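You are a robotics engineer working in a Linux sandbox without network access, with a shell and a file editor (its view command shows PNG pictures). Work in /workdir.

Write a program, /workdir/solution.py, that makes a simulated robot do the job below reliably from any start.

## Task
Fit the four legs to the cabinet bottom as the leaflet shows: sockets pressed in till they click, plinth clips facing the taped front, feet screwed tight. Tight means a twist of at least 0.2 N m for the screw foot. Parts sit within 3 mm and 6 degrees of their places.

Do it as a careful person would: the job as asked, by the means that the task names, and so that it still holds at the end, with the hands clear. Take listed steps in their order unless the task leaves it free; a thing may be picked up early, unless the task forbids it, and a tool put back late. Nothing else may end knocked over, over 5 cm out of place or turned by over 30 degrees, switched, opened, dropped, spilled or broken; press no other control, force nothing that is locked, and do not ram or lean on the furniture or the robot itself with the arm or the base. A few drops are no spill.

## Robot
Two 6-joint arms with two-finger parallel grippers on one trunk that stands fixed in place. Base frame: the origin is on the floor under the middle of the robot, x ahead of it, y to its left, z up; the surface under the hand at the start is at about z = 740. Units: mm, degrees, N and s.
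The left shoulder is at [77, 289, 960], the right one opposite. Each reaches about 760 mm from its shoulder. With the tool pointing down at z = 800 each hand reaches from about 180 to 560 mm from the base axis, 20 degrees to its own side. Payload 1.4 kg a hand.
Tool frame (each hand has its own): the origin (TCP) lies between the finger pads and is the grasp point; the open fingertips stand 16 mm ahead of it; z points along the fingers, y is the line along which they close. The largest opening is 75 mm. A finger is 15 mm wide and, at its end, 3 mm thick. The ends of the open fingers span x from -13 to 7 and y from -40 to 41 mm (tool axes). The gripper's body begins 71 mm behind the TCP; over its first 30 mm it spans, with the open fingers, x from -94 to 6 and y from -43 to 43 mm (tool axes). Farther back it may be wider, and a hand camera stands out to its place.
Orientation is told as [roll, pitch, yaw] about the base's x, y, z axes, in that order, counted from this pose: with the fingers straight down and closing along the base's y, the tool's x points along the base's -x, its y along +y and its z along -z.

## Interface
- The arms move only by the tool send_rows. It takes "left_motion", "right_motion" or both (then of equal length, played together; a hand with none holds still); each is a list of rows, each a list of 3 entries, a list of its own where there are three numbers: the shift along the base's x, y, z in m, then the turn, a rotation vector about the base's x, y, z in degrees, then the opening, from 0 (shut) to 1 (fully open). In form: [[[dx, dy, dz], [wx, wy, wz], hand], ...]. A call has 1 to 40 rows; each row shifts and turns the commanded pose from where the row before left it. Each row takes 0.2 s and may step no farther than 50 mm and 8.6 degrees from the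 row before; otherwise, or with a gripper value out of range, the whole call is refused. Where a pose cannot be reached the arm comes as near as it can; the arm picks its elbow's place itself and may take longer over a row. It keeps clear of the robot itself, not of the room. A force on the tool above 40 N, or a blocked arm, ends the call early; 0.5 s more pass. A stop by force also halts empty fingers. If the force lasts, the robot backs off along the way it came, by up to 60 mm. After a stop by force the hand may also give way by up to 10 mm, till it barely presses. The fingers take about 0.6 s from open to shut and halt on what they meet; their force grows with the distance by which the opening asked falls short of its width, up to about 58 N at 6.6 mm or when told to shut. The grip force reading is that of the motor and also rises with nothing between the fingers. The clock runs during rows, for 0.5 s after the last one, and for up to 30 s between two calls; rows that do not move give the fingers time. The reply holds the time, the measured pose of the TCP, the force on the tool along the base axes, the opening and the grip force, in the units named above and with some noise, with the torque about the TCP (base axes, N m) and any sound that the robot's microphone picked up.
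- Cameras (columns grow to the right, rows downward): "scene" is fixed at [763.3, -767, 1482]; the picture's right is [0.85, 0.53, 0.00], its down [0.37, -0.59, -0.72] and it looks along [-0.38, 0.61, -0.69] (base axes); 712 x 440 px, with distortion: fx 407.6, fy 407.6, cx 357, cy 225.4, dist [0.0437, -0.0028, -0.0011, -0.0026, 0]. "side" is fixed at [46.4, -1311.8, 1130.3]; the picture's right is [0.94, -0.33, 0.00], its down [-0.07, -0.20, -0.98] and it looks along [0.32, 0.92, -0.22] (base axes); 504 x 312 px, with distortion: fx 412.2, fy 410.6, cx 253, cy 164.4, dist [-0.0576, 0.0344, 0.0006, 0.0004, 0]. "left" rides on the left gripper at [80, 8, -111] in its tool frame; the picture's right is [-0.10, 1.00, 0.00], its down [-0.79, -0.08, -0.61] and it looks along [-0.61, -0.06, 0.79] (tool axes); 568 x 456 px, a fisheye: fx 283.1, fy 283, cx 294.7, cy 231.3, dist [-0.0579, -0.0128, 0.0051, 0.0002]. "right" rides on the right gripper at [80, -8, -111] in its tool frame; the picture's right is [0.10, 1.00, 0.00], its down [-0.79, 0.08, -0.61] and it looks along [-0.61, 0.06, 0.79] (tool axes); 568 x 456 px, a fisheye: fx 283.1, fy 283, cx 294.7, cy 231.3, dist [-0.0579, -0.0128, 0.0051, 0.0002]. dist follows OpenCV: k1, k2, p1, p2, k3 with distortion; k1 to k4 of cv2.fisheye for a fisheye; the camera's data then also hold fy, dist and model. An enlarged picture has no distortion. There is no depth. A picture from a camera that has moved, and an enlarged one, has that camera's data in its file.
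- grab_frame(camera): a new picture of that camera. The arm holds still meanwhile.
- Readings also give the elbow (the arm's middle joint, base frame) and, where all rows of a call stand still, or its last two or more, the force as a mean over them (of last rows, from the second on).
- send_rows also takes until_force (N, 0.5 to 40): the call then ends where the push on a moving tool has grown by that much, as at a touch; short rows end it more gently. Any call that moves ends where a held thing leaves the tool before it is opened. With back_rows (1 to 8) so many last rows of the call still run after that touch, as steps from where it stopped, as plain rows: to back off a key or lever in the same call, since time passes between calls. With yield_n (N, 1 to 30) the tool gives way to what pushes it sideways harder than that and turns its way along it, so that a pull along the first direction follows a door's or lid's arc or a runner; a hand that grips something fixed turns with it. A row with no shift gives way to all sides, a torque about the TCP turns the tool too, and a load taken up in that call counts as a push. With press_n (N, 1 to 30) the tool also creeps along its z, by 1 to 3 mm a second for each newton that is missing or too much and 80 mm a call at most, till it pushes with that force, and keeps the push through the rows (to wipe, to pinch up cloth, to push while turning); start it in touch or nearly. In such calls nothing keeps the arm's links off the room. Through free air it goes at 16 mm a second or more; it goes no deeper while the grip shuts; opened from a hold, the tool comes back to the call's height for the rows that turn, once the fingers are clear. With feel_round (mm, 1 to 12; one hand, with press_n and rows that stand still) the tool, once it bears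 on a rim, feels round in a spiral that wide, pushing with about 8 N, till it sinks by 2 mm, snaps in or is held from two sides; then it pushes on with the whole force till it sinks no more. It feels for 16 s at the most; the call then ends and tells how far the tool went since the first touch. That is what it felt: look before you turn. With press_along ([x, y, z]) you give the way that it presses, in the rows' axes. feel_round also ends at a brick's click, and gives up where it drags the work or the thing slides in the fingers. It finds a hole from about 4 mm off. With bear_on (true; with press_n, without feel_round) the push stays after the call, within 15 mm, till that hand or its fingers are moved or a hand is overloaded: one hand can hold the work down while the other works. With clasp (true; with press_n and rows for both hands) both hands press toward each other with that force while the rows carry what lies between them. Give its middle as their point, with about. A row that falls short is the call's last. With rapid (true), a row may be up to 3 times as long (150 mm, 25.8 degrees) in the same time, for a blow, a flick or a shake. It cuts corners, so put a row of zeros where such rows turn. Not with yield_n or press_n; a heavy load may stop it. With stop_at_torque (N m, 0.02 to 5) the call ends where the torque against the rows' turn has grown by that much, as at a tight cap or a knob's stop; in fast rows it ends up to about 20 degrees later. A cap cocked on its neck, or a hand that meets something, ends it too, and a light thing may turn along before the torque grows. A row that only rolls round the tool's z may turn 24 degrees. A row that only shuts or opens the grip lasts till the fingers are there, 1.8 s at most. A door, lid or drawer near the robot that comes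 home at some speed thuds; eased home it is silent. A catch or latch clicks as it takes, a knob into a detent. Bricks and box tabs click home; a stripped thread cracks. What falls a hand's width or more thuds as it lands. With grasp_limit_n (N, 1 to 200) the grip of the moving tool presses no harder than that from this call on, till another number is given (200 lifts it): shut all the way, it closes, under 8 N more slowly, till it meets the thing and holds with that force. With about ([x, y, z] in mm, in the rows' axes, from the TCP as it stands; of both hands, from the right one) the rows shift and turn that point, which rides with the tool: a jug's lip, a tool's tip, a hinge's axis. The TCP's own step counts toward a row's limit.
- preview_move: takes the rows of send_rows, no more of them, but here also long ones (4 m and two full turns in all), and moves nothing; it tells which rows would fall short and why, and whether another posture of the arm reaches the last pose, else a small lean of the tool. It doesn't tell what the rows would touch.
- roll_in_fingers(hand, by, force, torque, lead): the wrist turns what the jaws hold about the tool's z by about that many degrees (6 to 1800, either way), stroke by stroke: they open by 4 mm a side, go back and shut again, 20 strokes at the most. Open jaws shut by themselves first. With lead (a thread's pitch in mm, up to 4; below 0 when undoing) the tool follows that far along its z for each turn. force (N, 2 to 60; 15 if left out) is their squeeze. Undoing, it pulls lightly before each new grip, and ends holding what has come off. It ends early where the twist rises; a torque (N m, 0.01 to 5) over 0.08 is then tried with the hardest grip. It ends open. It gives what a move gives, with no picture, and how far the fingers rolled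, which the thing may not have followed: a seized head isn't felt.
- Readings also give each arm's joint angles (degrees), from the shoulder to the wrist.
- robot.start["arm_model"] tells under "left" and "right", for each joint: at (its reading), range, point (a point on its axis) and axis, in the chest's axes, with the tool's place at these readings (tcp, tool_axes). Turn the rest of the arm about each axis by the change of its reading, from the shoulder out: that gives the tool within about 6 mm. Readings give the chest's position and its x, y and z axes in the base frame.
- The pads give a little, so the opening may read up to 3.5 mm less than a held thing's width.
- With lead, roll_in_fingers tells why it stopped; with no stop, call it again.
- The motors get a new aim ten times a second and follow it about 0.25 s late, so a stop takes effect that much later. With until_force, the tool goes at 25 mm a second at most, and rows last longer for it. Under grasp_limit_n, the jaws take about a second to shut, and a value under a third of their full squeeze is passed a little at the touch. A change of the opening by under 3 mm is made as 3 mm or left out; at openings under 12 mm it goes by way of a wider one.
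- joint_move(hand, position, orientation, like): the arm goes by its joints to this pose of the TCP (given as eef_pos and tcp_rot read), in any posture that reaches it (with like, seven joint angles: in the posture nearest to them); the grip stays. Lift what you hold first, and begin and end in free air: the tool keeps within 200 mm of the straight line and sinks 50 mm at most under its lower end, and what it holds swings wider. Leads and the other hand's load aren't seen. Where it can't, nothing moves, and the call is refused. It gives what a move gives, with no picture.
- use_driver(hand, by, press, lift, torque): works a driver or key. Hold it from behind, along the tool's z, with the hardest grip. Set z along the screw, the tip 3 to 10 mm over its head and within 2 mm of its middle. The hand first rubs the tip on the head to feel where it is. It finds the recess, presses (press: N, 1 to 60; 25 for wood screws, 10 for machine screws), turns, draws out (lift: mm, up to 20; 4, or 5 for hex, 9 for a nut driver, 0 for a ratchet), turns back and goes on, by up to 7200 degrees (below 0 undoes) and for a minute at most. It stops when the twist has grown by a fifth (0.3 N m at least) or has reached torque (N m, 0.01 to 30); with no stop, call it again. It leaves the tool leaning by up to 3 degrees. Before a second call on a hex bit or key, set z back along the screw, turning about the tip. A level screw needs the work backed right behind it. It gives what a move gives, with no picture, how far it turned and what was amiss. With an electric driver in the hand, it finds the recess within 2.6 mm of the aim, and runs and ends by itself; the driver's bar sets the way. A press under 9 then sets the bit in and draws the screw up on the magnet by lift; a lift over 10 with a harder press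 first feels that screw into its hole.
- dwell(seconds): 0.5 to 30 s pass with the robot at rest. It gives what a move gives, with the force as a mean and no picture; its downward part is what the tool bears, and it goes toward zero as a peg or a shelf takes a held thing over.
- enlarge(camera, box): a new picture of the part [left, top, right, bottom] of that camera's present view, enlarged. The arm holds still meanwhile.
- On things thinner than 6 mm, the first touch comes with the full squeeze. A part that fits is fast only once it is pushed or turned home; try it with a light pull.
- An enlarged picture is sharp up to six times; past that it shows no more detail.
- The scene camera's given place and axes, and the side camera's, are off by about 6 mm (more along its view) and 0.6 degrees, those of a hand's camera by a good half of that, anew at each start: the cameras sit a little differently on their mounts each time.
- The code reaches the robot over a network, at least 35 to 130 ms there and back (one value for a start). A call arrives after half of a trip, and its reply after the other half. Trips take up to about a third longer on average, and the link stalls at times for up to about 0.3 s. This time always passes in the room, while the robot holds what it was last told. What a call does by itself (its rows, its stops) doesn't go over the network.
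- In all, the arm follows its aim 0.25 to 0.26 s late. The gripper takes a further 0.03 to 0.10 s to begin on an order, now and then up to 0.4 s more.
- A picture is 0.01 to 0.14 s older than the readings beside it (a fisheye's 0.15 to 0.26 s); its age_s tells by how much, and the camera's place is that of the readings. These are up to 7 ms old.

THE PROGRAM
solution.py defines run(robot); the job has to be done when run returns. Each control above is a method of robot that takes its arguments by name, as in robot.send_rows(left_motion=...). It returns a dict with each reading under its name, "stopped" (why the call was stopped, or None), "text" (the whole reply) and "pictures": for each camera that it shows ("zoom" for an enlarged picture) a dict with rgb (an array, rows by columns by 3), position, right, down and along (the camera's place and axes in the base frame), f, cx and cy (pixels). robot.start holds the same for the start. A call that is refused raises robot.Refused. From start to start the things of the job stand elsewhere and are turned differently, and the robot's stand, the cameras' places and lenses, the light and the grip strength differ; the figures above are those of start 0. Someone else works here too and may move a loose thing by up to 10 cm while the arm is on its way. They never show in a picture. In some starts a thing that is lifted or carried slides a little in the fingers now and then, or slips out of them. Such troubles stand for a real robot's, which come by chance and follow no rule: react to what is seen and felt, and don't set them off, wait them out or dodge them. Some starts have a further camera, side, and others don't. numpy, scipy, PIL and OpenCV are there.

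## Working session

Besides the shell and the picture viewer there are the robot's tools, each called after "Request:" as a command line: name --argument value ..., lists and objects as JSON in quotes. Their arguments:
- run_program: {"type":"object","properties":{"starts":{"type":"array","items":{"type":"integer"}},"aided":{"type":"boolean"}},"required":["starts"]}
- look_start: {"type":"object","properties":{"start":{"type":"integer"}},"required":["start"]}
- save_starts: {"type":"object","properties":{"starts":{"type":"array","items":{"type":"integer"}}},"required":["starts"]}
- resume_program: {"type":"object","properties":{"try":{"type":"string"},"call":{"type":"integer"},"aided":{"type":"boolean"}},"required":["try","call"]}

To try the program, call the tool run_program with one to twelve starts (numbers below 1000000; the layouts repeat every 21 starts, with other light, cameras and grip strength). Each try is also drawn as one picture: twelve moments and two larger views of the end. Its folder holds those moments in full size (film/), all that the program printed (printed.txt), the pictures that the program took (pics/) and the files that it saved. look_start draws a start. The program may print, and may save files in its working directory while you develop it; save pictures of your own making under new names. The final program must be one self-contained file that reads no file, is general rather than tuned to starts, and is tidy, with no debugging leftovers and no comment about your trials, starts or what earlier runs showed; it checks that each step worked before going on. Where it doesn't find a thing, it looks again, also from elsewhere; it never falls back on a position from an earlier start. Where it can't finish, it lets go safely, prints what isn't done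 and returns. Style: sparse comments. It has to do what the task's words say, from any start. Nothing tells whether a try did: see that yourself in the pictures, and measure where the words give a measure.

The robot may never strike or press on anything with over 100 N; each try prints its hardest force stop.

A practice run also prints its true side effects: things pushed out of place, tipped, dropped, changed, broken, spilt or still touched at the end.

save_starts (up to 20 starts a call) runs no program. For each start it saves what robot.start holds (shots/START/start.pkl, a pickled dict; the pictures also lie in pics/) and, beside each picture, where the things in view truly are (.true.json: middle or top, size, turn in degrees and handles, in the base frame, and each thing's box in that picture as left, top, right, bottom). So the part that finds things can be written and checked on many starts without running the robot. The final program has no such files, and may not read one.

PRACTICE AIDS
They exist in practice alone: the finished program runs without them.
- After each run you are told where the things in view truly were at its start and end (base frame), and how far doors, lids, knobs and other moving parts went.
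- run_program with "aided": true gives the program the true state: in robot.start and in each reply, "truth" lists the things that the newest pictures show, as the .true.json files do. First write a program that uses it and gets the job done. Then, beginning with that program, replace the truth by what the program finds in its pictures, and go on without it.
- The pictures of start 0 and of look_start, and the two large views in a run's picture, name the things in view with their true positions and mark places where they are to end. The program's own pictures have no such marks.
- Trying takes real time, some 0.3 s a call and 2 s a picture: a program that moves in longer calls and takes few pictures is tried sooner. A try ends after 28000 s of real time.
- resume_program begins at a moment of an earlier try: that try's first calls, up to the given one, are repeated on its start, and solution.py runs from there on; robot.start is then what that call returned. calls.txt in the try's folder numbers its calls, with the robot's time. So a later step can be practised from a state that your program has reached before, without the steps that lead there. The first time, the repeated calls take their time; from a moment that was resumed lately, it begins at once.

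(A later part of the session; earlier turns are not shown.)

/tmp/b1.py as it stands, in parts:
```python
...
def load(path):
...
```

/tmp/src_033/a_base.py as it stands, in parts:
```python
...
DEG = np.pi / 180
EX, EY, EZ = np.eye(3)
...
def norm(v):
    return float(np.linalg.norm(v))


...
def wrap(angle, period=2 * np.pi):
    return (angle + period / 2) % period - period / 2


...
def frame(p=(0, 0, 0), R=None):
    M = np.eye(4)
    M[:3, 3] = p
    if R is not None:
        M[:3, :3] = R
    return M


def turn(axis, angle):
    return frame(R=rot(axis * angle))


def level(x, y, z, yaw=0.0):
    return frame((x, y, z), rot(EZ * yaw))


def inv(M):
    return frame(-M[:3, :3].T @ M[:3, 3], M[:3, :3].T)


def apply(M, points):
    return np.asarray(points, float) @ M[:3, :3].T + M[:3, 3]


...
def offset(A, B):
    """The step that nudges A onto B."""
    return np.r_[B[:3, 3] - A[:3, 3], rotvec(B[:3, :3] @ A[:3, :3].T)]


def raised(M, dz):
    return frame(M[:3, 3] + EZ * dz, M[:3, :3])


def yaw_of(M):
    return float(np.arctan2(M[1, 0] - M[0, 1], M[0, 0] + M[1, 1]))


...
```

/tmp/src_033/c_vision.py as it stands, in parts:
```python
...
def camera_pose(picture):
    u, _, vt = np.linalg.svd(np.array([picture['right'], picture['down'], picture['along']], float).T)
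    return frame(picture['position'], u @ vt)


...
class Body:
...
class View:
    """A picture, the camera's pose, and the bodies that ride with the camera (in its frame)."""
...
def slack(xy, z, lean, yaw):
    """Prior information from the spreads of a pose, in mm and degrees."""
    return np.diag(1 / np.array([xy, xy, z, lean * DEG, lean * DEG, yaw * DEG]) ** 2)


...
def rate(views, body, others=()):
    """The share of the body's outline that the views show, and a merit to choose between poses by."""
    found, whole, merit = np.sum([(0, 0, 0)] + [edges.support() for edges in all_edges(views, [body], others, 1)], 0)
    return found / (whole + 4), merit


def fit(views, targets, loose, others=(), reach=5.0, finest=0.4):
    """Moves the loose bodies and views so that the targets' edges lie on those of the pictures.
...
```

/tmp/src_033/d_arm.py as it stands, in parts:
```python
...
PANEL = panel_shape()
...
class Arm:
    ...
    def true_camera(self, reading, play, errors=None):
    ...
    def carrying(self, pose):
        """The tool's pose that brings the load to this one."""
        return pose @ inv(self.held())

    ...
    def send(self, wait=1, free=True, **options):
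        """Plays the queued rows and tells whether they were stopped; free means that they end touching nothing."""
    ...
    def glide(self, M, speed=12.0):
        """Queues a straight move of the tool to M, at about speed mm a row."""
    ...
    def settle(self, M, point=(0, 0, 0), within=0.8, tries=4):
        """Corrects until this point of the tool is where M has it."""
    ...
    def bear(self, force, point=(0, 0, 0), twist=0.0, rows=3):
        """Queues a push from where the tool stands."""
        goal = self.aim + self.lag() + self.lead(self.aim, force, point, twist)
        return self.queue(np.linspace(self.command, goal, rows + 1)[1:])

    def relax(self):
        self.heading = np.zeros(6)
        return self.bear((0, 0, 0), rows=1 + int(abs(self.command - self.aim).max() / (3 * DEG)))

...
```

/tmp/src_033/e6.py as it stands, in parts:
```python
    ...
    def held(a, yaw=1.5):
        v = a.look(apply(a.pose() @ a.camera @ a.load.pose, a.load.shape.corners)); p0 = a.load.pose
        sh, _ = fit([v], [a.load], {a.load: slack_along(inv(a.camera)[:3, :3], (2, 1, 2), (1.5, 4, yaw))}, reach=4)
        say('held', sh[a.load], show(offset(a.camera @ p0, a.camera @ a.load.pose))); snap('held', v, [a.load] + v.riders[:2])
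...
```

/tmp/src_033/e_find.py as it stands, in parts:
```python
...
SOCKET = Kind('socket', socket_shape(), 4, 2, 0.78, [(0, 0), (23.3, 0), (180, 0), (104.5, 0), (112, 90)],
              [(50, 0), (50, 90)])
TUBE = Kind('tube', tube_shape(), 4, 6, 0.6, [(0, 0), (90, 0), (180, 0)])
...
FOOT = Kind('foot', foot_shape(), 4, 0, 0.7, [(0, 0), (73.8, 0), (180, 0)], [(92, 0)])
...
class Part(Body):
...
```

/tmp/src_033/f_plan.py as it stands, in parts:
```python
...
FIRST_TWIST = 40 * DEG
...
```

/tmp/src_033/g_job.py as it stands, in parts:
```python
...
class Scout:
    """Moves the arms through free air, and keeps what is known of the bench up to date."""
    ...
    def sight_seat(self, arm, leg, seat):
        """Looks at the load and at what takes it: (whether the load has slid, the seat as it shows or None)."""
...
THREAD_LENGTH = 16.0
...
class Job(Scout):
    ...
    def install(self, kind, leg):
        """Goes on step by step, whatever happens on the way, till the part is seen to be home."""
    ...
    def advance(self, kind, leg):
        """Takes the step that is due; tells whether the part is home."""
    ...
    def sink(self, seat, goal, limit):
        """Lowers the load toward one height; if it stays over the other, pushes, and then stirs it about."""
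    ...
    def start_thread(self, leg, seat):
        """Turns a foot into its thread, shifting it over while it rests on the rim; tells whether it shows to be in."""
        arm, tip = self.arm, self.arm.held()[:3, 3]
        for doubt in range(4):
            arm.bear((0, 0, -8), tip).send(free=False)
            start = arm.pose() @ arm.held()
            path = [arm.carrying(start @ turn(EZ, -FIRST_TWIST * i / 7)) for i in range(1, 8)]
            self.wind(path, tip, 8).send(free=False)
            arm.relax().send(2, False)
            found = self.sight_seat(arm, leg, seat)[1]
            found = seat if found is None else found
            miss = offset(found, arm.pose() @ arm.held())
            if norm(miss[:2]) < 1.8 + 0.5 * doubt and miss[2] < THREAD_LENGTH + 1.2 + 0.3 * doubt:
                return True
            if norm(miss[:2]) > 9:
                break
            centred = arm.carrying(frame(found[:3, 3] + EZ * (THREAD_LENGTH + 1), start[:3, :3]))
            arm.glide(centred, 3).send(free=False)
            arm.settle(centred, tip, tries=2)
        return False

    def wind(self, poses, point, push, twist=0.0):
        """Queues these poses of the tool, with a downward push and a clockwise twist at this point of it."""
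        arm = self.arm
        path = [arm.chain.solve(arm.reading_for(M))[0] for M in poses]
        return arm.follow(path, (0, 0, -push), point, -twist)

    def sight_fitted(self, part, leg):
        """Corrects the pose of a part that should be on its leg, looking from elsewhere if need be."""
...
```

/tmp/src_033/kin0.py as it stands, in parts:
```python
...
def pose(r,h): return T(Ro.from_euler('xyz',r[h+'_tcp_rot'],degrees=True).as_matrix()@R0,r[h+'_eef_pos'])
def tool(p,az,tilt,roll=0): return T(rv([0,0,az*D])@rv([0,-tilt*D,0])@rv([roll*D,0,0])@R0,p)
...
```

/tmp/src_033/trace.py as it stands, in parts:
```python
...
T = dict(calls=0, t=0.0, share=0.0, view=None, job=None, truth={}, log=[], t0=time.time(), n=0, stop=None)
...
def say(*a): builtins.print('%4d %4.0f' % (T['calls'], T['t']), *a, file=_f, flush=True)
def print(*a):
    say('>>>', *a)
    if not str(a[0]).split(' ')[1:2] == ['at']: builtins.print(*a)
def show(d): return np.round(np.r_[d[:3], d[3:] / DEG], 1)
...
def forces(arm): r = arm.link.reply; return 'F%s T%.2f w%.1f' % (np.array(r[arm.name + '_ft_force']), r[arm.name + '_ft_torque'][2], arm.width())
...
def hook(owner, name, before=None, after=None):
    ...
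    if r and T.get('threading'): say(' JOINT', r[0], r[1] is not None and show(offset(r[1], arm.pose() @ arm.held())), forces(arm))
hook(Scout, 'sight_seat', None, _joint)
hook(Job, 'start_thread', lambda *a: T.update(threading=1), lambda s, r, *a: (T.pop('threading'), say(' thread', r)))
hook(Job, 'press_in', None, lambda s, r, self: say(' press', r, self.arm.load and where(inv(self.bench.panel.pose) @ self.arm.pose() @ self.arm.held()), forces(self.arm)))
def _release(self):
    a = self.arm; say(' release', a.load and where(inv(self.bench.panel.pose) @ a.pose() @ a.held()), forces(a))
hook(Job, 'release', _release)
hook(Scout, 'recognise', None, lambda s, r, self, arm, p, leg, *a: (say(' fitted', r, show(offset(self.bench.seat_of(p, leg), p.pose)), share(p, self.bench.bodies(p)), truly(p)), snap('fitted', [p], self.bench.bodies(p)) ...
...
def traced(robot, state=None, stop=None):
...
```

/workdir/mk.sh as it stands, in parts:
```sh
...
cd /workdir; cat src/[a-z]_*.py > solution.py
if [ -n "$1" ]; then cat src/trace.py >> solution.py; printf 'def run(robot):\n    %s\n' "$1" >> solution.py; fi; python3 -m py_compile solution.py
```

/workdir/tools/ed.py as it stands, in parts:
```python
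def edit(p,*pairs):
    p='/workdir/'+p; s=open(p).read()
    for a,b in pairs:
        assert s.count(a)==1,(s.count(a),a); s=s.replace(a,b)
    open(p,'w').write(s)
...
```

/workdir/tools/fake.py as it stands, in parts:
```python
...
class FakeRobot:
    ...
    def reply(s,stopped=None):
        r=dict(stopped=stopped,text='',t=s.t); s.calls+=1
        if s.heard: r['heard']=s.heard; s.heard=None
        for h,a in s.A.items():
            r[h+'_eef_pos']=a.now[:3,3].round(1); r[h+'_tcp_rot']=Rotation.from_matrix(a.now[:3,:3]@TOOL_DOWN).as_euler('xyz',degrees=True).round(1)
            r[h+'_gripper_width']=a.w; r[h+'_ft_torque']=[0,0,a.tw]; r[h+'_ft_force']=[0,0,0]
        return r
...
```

View /tmp/m.png

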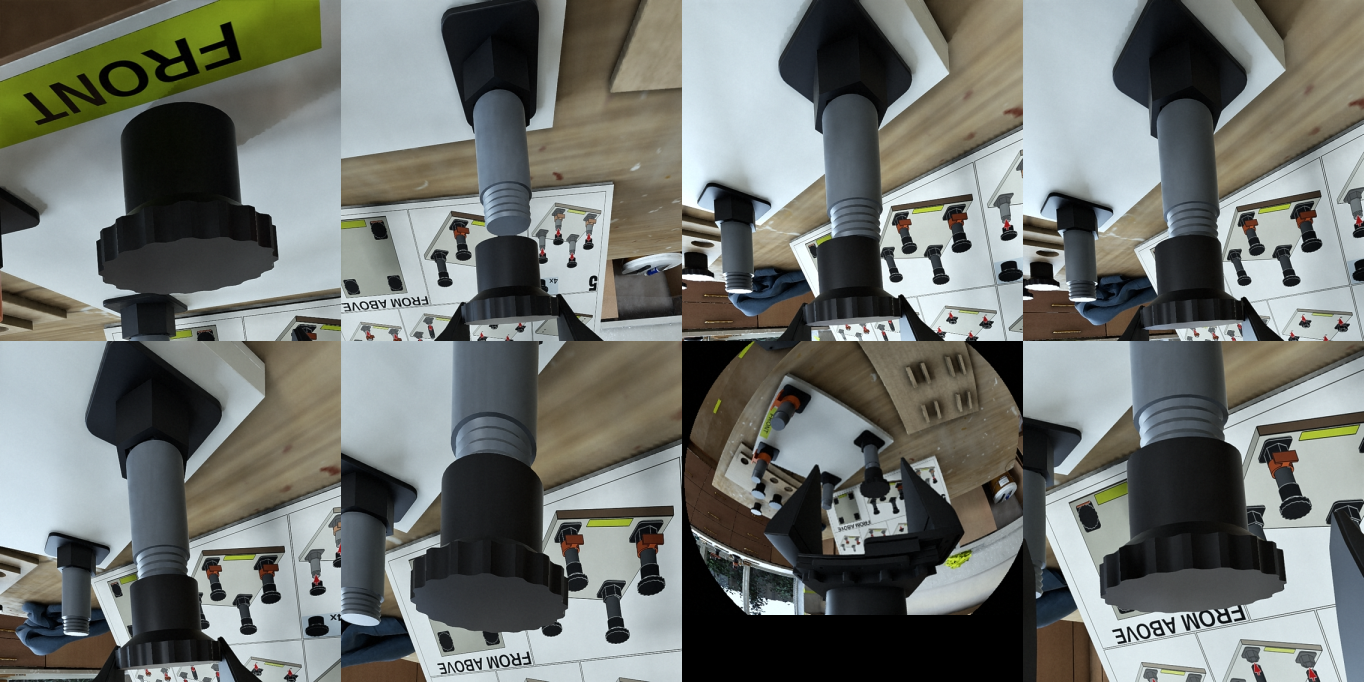

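```bash
cd /workdir && cat > /tmp/e.py <<'EOF'
exec(open('/workdir/tools/ed.py').read())
edit('src/trace.py',
("""hook(Scout, 'sight_seat', None, _joint)
""","""hook(Scout, 'sight_seat', None, _joint)
def _truths(s, r, self, arm, leg, seat):
    if arm.load and arm.load.kind is FOOT: say('  TRUTH', [(t['name'][-5:], t['centre'], t['yaw'], t['tilt']) for t in T['truth'] if 'panel' in t['name'] or norm(np.array(t['centre'])[:2] - seat[:2, 3]) < 30])
hook(Scout, 'sight_seat', None, _truths)
hook(Arm, 'send', lambda self, *a, **k: (self.pose(), len(self.rows)), lambda s, r, self, *a, **k: T.get('threading') and say('   move', s[1], show(offset(s[0], self.pose())), forces(self), self.link.reply[self.name + '_ft_torque']))
"""))
EOF
python3 /tmp/e.py; ./mk.sh 'traced(robot, stop=lambda kind, leg: T["n"] > 11)'
```

```text
(no output)
```

Request:
run_program --starts '[122]' --aided true

```text
start 122: the program ran to its end; ended at 855 s after 381 calls; force stops 0; side effects: none; picture: runs/034_start122/film.png
truly, at the start (base frame, mm): bottom panel middle [535.0, 11.0, 749.0], turned -93.0 degrees; leg tube middle [396.0, -249.0, 797.0], turned -6.0 degrees; leg tube middle [503.0, -245.0, 797.0], turned -90.0 degrees; leg tube middle [439.0, -379.0, 797.0], turned 179.0 degrees; leg tube middle [714.0, -170.0, 788.0], turned 52.0 degrees; plinth clip middle [460.0, 379.0, 759.0], turned -97.0 degrees; plinth clip middle [448.0, 285.0, 759.0], turned -97.0 degrees; leg socket middle [702.0, 363.0, 763.0], turned -106.0 degrees; leg socket middle [668.0, 232.0, 767.0], turned -59.0 degrees; leg socket middle [554.0, 367.0, 770.0], turned -97.0 degrees; leg socket middle [542.0, 272.0, 770.0], turned -97.0 degrees; screw foot middle [637.0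, -341.0, 771.0], turned 5.0 degrees; screw foot middle [518.0, -451.0, 762.0], turned 130.0 degrees; screw foot middle [550.0, -330.0, 771.0], turned 26.0 degrees; screw foot middle [615.0, -519.0, 762.0], turned -72.0 degrees; socket board middle [554.0, 306.0, 750.0], turned -97.0 degrees
truly, at the end (base frame, mm): bottom panel middle [535.0, 11.0, 749.0], turned -93.0 degrees; leg tube middle [644.0, 97.0, 810.0], turned 26.0 degrees; leg tube middle [634.0, -86.0, 810.0], turned -93.0 degrees; leg tube middle [437.0, 109.0, 810.0], turned -151.0 degrees; leg tube middle [426.0, -75.0, 810.0], turned 28.0 degrees; plinth clip middle [420.0, -76.0, 796.0], turned -93.0 degrees; plinth clip middle [431.0, 109.0, 796.0], turned -94.0 degrees; leg socket middle [426.0, -75.0, 767.0], turned -93.0 degrees; leg socket middle [437.0, 109.0, 767.0], turned -93.0 degrees; leg socket middle [644.0, 97.0, 767.0], turned -93.0 degrees; leg socket middle [634.0, -87.0, 767.0], turned -93.0 degrees; screw foot middle [637.0, -341.0, 771.0], turned 5.0 degrees; screw foot middle [644.0, 97.0, 862.0], turned -162.0 degrees; screw foot middle [550.0, -330.0, 771.0], turned 26.0 degrees; screw foot middle [615.0, -519.0, 762.0], turned -72.0 degrees; socket board middle [554.0, 306.0, 750.0], turned -97.0 degrees
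Not done: foot at (-92, -104), foot at (92, -104), foot at (92, 104)
```

```bash
cd /workdir; cp /tmp/solution_033.py solution.py; grep -n "== foot" -A45 runs/034_start122/dev.txt | cut -c1-260 | head -70; ls runs/034_start122/*.pkl
```

```text
158: 281  598 == foot (-92, 104) real 1321
159- 281  598  choose (533.3 -447.3 738.8 y2.7 l0.6) r(531 -446 779 h-12 t20 r-0 room83) w57 cpu 1.1
160- 284  608  loose [-0.9  1.2  2.   0.4 -0.2  5.2] 0.83 TRUE d[-14.5  -4.9  -0.8] y130.0 t0
161- 284  608  choose (532.4 -446.1 740.8 y7.9 l0.3) r(530 -446 781 h-7 t20 r0 room84) w57 cpu 0.8
162- 287  614  reach True [-0.3 -2.1  0.3  0.2 -0.2  0.7]
163- 288  616  squeeze True F[ 1.3 -0.3 -1.4] T0.01 w55.3
164- 289  617  dest (False, np.True_, '(435.7 18.5 758.0 y58.1 l0.0)', 'r(434 16 798 h43 t20 r-0 room78)') cpu 0.9
165- 291  622  load False [ 0.1  0.3 -1.1  0.7  0.4  2.3] 0.83 TRUE d[-4.2 -1.8 -0.5] y179.0 t0
166- 293  625  release (0.8 -105.6 0.4 y150.2 l0.3) F[-0.3 -0.4  2. ] T-0.02 w55.3
167- 294  628  choose (435.7 18.5 758.0 y58.1 l0.0) l(434 19 797 h-17 t50 r0 room99) w57 cpu 0.2
168- 297  638  loose [-0.9  0.6  0.7 -0.   0.2 -2.7] 0.82 TRUE d[-3.9 -3.1 -0.7] y-178.0 t0
169- 297  638  choose (434.8 19.1 758.7 y55.4 l0.2) l(433 20 797 h-20 t50 r-0 room98) w57 cpu 0.2
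170- 300  642  reach True [-1.6  0.   0.2 -0.2  0.1 -0. ]
171- 301  644  squeeze True F[-0.5 -0.1  1.3] T-0.01 w56.0
172- 302  646  dest (True, True, '(647.7 103.4 840.0 y73.1 l0.0)', 'l(645 104 879 h-2 t50 r0 room47)') cpu 0.0
173- 304  648  load False [-0.1  0.4  0.5 -0.5 -0.4  0.1] 0.78 TRUE d[-1.6 -7.4 -0.1] y-161.0 t1
174- 304  648  seat [-1.3  1.1  0.6  0.   0.   0. ] 0.88 [-0.9  1.3  0.6  0.1 -0.2  0.4]
175- 304  648   TRUTH [('panel', [535.0, 11.0, 749.0], -93.0, 0), (' tube', [644.0, 97.0, 810.0], 26.0, 0), ('ocket', [644.0, 97.0, 767.0], -93.0, 0), (' foot', [643.0, 97.0, 897.0], -161.0, 1)]
176- 308  654  sink True [ 0.6 -0.  22.8 -0.5 -0.2  0.4] -> [ 0.7  0.  15.8  0.3 -0.1 -0.2] calls 1 F[1.4 0.  3.1] T-0.02 w56.0
177- 309  655    move 3 [-0.8 -1.2 -2.7  0.4  0.7 -0.1] F[-1.4  0.4  8.8] T-0.02 w56.0 [-0.04, 0.0, -0.02]
178- 310  658    move 7 [  1.1   2.8  -0.2  -0.6   0.5 -39.5] F[-3.5  0.3  7.2] T0.09 w56.0 [-0.05, -0.05, 0.09]
179- 311  659    move 3 [ 0.9 -0.4  3.4 -0.4 -0.5 -0.1] F[ 0.3 -0.3 -0.2] T-0.02 w56.0 [0.01, -0.04, -0.02]
180- 312  659  load False [ 0.1 -0.  -0.  -0.   0.3 -0.1] 0.82 TRUE d[-2.3 -7.4 -0.8] y159.0 t1
181- 312  659  seat [ 0.1 -0.5  0.8  0.   0.   0. ] 0.85 [-0.6  0.5  0.8  0.6  0.4 -0.2]
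182- 312  659  JOINT False [ -0.7   0.6  16.1   0.2   0.6 -39.8] F[ 0.3 -0.3 -0.2] T-0.02 w56.0
183- 312  659   TRUTH [('panel', [535.0, 11.0, 749.0], -93.0, 0), (' tube', [644.0, 97.0, 810.0], 24.0, 1), ('ocket', [644.0, 97.0, 767.0], -93.0, 0), (' foot', [645.0, 96.0, 878.0], 159.0, 1)]
184- 312  659  thread True
185- 312  659  release (-92.1 103.5 98.8 y125.2 l0.6) F[ 0.3 -0.3 -0.2] T-0.02 w56.0
186- 314  662  fitted True [-1.3  1.5 16.9  0.4  0.1  1.2] 0.88 TRUE d[-2.4 -7.8 -0.9] y159.0 t0
187- 314  662  stroke l(646 103 878 h28 t60 r0 room28) span 85
188- 316  666  fitted True [-2.6 -0.2 16.7  0.2 -0.1  1.1] 0.84 TRUE d[-1.1 -6.2 -0.7] y159.0 t0
189- 321  673  reach True [ 0.7 -0.4  3.7  0.1 -0.  -0.2]
190- 322  675  squeeze True F[ 2.9 -2.4  1.6] T0.01 w55.3
191- 323  678    turn 12 [ -2.9 -84.4] F[-2.4  0.3  4.8] T0.08 w55.3
192- 324  683    turn 18 [-4.7 84.7] F[ 2.8 -1.7  1.5] T-0.05 w55.6
193- 324  683  squeeze True F[ 2.8 -1.7  1.5] T-0.05 w55.6
194- 325  687    turn 12 [ -2.1 -84.8] F[-4.7  0.5  2.1] T0.01 w55.6
195- 326  692    turn 18 [ 0.5 85. ] F[ 0.5 -0.7  0.2] T0.00 w56.3
196- 326  692  squeeze True F[ 0.5 -0.7  0.2] T0.00 w56.3
197- 327  696    turn 12 [ -1.9 -84.7] F[-4.7 -0.5  3.1] T0.10 w56.3
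198- 328  700    turn 18 [ 2.  84.7] F[ 5.9 -4.6  0. ] T-0.02 w56.3
199- 328  700  squeeze True F[ 5.9 -4.6  0. ] T-0.02 w56.3
200- 329  705    turn 12 [ -2.8 -84.7] F[-4.   0.4  3.1] T0.11 w56.3
201- 330  710    turn 18 [ 1.5 84.8] F[-1.6  0.9  0.9] T0.04 w56.0
202- 330  710  squeeze True F[-1.6  0.9  0.9] T0.04 w56.0
203- 331  713    turn 12 [ -2.2 -85. ] F[-3.7  0.1  2.2] T0.07 w56.0
--
266: 380  850 == foot (92, 104) real 2061
267- 381  855 >>> Not done: foot at (-92, -104), foot at (92, -104), foot at (92, 104)
268- 381  855 END real 2068
runs/034_start122/log.pkl
runs/034_start122/state0073.pkl
runs/034_start122/state0091.pkl
runs/034_start122/state0133.pkl
runs/034_start122/state0149.pkl
runs/034_start122/state0179.pkl
runs/034_start122/state0196.pkl
runs/034_start122/state0214.pkl
runs/034_start122/state0231.pkl
runs/034_start122/state0249.pkl
runs/034_start122/state0267.pkl
runs/034_start122/state0281.pkl
runs/034_start122/state0380.pkl
runs/034_start122/state0381.pkl
runs/034_start122/views.pkl
```

```bash
cd /workdir && cat > /tmp/c2.py <<'EOF'
__name__='x'; exec(open('/tmp/b1.py').read())
import json
np.set_printoptions(precision=1,suppress=True,linewidth=200)
job=load('runs/034_start122/state0281.pkl'); B=job.bench; arm=job.arms[0]
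start=pickle.load(open('runs/034_start122/state0281.pkl','rb'))['start']
fresh=Job(type('F',(),dict(start=start))).arms[0]
leg=(-92,104); ims=[]
P0=B.panel.pose.copy(); on=[(p,inv(P0)@p.pose) for p in B.fitted.values()]
for n in ('357_zoom','363_zoom','371_zoom','378_zoom','380_zoom','382_left'):
    pic=json.load(open(f'runs/033_start122/pics/{n}.json')); pic['rgb']=cv2.imread(f'runs/033_start122/pics/{n}.png')[:,:,::-1].copy()
    reading=camera_pose(pic)@inv(fresh.camera)
    pose=arm.true_camera(reading,np.zeros(3)); tool=pose@inv(arm.camera)
    view=View(pic,pose,arm.gain,[])
    pivot=apply(P0,(*leg,0)); best=None
    for ang in range(-24,25,4):
      for d in ((0,0),(-8,-8)):
        M=frame(pivot+(*d,0))@turn(EZ,ang*DEG)@frame(-pivot)@P0
        s=Part(SOCKET,M@inv(P0)@B.fitted[SOCKET,leg].pose); t=Part(TUBE,M@inv(P0)@B.fitted[TUBE,leg].pose)
        fit([view],[s],{s:slack(6,1,0.3,3)},[t],7)
        M=s.pose@inv(B.fitted[SOCKET,leg].pose)@P0
        pan=Body(PANEL,M); parts=[Part(p.kind,M@r) for p,r in on]
        fit([view],[pan],{pan:slack(2,1,0.2,3)},parts,5)
        m=rate([view],s,[t])[1]+rate([view],pan,parts)[1]
        if best is None or m>best[0]: best=(m,s,pan,parts)
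    m,s,pan,parts=best
    t=Part(TUBE,s.pose@inv(B.fitted[SOCKET,leg].pose)@B.fitted[TUBE,leg].pose)
    f=Part(FOOT,raised(s.pose,82+(37 if n[:3]=='357' else 17)))
    fit([view],[f,t],{f:slack(3,3,4,1),t:slack(1,1,1.5,1)},[s],6)
    print(n,'tool',tool[:3,3],'h%.1f'%(np.arctan2(-tool[0,1],tool[1,1])/DEG),'| panel',pan.pose[:3,3],'y%.1f'%(yaw_of(pan.pose)/DEG),'| socket',s.pose[:3,3],'y%.1f'%(yaw_of(s.pose)/DEG),'%.2f'%rate([view],s,[t])[0],
      '| tube lean',t.pose[:2,2]/DEG,'%.2f'%rate([view],t,[s,f])[0],'| foot-tube',apply(inv(t.pose),f.pose[:3,3])-(0,0,78),'lean',f.pose[:2,2]/DEG,'%.2f'%rate([view],f,[t])[0], 'held',(inv(tool)@f.pose)[:3,3])
EOF
python3 /tmp/c2.py
```

```text
357_zoom tool [641.9 102.9 913.8] h-2.1 | panel [537.7  16.6 757.6] y-91.2 | socket [643.8 106.5 758.2] y88.8 0.93 | tube lean [-0.2 -0.1] 0.89 | foot-tube [-3.8  0.4 28.8] lean [ 4.5 -1.4] 0.82 held [31.2  0.4 32.8]
363_zoom tool [642.8 102.  901.1] h-43.4 | panel [538.7  17.5 757.5] y-91.2 | socket [644.6 107.2 758.1] y88.8 0.93 | tube lean [-0.1 -0.1] 0.87 | foot-tube [-6.8  6.6 16.9] lean [ 2. -1.] 0.83 held [31.5  0.6 32.1]
371_zoom tool [639.9 105.4 900.3] h-46.2 | panel [538.7  17.2 757.1] y-91.3 | socket [644.6 106.7 757.9] y88.7 0.94 | tube lean [-0.1 -0.1] 0.84 | foot-tube [-1.5  4.1 16.2] lean [ 1.3 -2.7] 0.86 held [31.8  0.3 31.7]
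378_zoom tool [641.8 108.3 898.3] h-38.7 | panel [564.7 -17.2 756.4] y-74.3 | socket [638.9  99.7 757.8] y106.1 0.94 | tube lean [2.6 2.9] 0.85 | foot-tube [ 1.  -0.4 16.4] lean [2.4 3.4] 0.76 held [32.   0.1 28.2]
380_zoom tool [646.2 115.7 950. ] h-32.7 | panel [562.8 -17.9 758. ] y-74.3 | socket [639.7  95.4 758. ] y104.1 0.00 | tube lean [-0.9  1.2] 0.87 | foot-tube [ 1.2 -0.7 16.9] lean [0.3 0.2] 0.81 held [74.5 -8.1 58.7]
382_left tool [493.5 158.4 987.9] h-29.8 | panel [563.4 -20.6 757.8] y-74.7 | socket [639.9  94.9 757.5] y104.9 0.90 | tube lean [ 1.4 -0.2] 0.74 | foot-tube [ 2.4 -0.5 15.9] lean [ 0.8 -0.3] 0.90 held [-119.    17.2  169. ]
```

```bash
cd /workdir && cat > /tmp/e.py <<'EOF'
exec(open('/workdir/tools/ed.py').read())
edit('src/g_job.py',
("""        for doubt in range(4):
            arm.bear((0, 0, -8), tip).send(free=False)
            start = arm.pose() @ arm.held()
            path = [arm.carrying(start @ turn(EZ, -FIRST_TWIST * i / 7)) for i in range(1, 8)]
            self.wind(path, tip, 8).send(free=False)
            arm.relax().send(2, False)
""","""        first = yaw_of(arm.pose() @ inv(arm.grasp.pose))
        for doubt in range(4):
            arm.bear((0, 0, -8), tip).send(free=False)
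            self.spin_load(first - FIRST_TWIST, 6 * DEG, 8).send(free=False)
            arm.relax().send(2, False)
"""),
("""            centred = arm.carrying(frame(found[:3, 3] + EZ * (THREAD_LENGTH + 1), start[:3, :3]))
            arm.glide(centred, 3).send(free=False)
            arm.settle(centred, tip, tries=2)
        return False
""","""            # A foot that binds on its tube would take the panel along as it is turned back.
            self.spin_load(first, 2 * DEG, 0).send(free=False, stop_at_torque=0.2)
            centred = arm.carrying(level(*(found[:3, 3] + EZ * (THREAD_LENGTH + 1)), yaw_of(arm.pose() @ arm.held())))
            arm.glide(centred, 3).send(free=False)
            arm.settle(centred, tip, tries=2)
        return False

    def spin_load(self, yaw, pace, push):
        \"\"\"Queues a turn of the load about its own axis to this yaw, with a downward push.\"\"\"
        arm = self.arm
        start, span = arm.pose() @ arm.held(), wrap(yaw - yaw_of(arm.pose() @ inv(arm.grasp.pose)))
        angles = np.linspace(0, span, int(abs(span) / pace) + 2)[1:]
        return self.wind([arm.carrying(start @ turn(EZ, angle)) for angle in angles], arm.held()[:3, 3], push)
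"""))
open('src/trace.py','a').write('''def rim_test(robot, state, cases):
    cases = iter(cases); sink, seat_, advance, thread, install = Job.sink, Scout.sight_seat, Job.advance, Job.start_thread, Job.install
    def install2(self, kind, leg):
        T['case'] = dict(next(cases, None) or {'end': 1}); say('CASE', T['case'])
        if T['case'].get('end'): raise Enough
        return install(self, kind, leg)
    def sink2(self, seat, goal, limit):
        d = T['case'].pop('off', None)
        if d:
            seat = frame((*d, 0)) @ seat; M = self.arm.carrying(raised(seat, 22)); self.arm.glide(M, 3).send(); self.arm.settle(M, self.arm.held()[:3, 3], tries=1)
        return sink(self, seat, goal, limit)
    def seat2(self, arm, leg, seat):
        slid, found = seat_(self, arm, leg, seat)
        if T.get('threading') and T['case'].get('doubt') and found is not None: found = frame((*T['case'].pop('doubt'), 0)) @ found
        return slid, found
    def thread2(self, leg, seat):
        arm = self.arm; first = yaw_of(arm.pose() @ inv(arm.grasp.pose)); r = thread(self, leg, seat)
        if r and T['case'].pop('probe', 0):
            T['threading'] = 1; say('PROBE')
            self.spin_load(first + 25 * DEG, 2 * DEG, 0).send(free=False, stop_at_torque=0.2); self.sight_seat(arm, leg, seat); T.pop('threading')
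            self.spin_load(first, 5 * DEG, 0).send(free=False); r = thread(self, leg, seat)
        return r
    def advance2(self, kind, leg):
        part = self.bench.fitted.get((kind, leg))
        if part and not self.arm.load: self.sight_fitted(part, leg); say('  AFTER', [(t['centre'], t['yaw']) for t in T['truth'] if 'panel' in t['name']]); return True
        return advance(self, kind, leg)
    Job.sink, Scout.sight_seat, Job.advance, Job.start_thread, Job.install = sink2, seat2, advance2, thread2, install2
    Scout.follow_panel = lambda self, arm, f=Scout.follow_panel: f(self, arm)
    Job.square = lambda self, leg: None
    traced(robot, state)
''')
EOF
python3 /tmp/e.py; ./mk.sh 'rim_test(robot, "/workdir/runs/034_start122/state0281.pkl", [dict(off=(-3.5, 3.5), probe=1), dict(off=(4, 1)), dict(doubt=(2.2, 2), probe=1), dict(off=(0, -4.5))])'; awk 'length>120' src/g_job.py; sed -n 279,283p runs/034_start122/calls.txt
```

```text
279 595.5 s send_rows
280 598.5 s send_rows
281 598.6 s enlarge
282 604.7 s send_rows
283 608.3 s send_rows
```

Request:
resume_program --try "034_start122" --call 281 --aided true

```text
start 122: the program ran to its end; ended at 864 s after 146 calls; force stops 0; side effects: none; picture: runs/035_start122/film.png
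truly, at the start (base frame, mm): bottom panel middle [535.0, 11.0, 749.0], turned -93.0 degrees; leg tube middle [396.0, -249.0, 797.0], turned -6.0 degrees; leg tube middle [503.0, -245.0, 797.0], turned -90.0 degrees; leg tube middle [439.0, -379.0, 797.0], turned 179.0 degrees; leg tube middle [714.0, -170.0, 788.0], turned 52.0 degrees; plinth clip middle [460.0, 379.0, 759.0], turned -97.0 degrees; plinth clip middle [448.0, 285.0, 759.0], turned -97.0 degrees; leg socket middle [702.0, 363.0, 763.0], turned -106.0 degrees; leg socket middle [668.0, 232.0, 767.0], turned -59.0 degrees; leg socket middle [554.0, 367.0, 770.0], turned -97.0 degrees; leg socket middle [542.0, 272.0, 770.0], turned -97.0 degrees; screw foot middle [637.0, -341.0, 771.0], turned 5.0 degrees; screw foot middle [518.0, -451.0, 762.0], turned 130.0 degrees; screw foot middle [550.0, -330.0, 771.0], turned 26.0 degrees; screw foot middle [615.0, -519.0, 762.0], turned -72.0 degrees; socket board middle [554.0, 306.0, 750.0], turned -97.0 degrees
truly, at the end (base frame, mm): bottom panel middle [535.0, 11.0, 749.0], turned -93.0 degrees; leg tube middle [644.0, 97.0, 810.0], turned 26.0 degrees; leg tube middle [634.0, -86.0, 810.0], turned -96.0 degrees; leg tube middle [437.0, 109.0, 810.0], turned -153.0 degrees; leg tube middle [427.0, -75.0, 810.0], turned 24.0 degrees; plinth clip middle [421.0, -74.0, 796.0], turned -92.0 degrees; plinth clip middle [431.0, 110.0, 796.0], turned -92.0 degrees; leg socket middle [427.0, -75.0, 767.0], turned -93.0 degrees; leg socket middle [436.0, 109.0, 767.0], turned -93.0 degrees; leg socket middle [644.0, 97.0, 767.0], turned -93.0 degrees; leg socket middle [634.0, -86.0, 767.0], turned -93.0 degrees; screw foot middle [437.0, 110.0, 878.0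], turned 28.0 degrees; screw foot middle [644.0, 97.0, 878.0], turned 161.0 degrees; screw foot middle [634.0, -86.0, 878.0], turned 48.0 degrees; screw foot middle [427.0, -75.0, 878.0], turned -44.0 degrees; socket board middle [554.0, 306.0, 750.0], turned -97.0 degrees
Not done: foot at (-92, -104), foot at (92, -104), foot at (-92, 104), foot at (92, 104)
```

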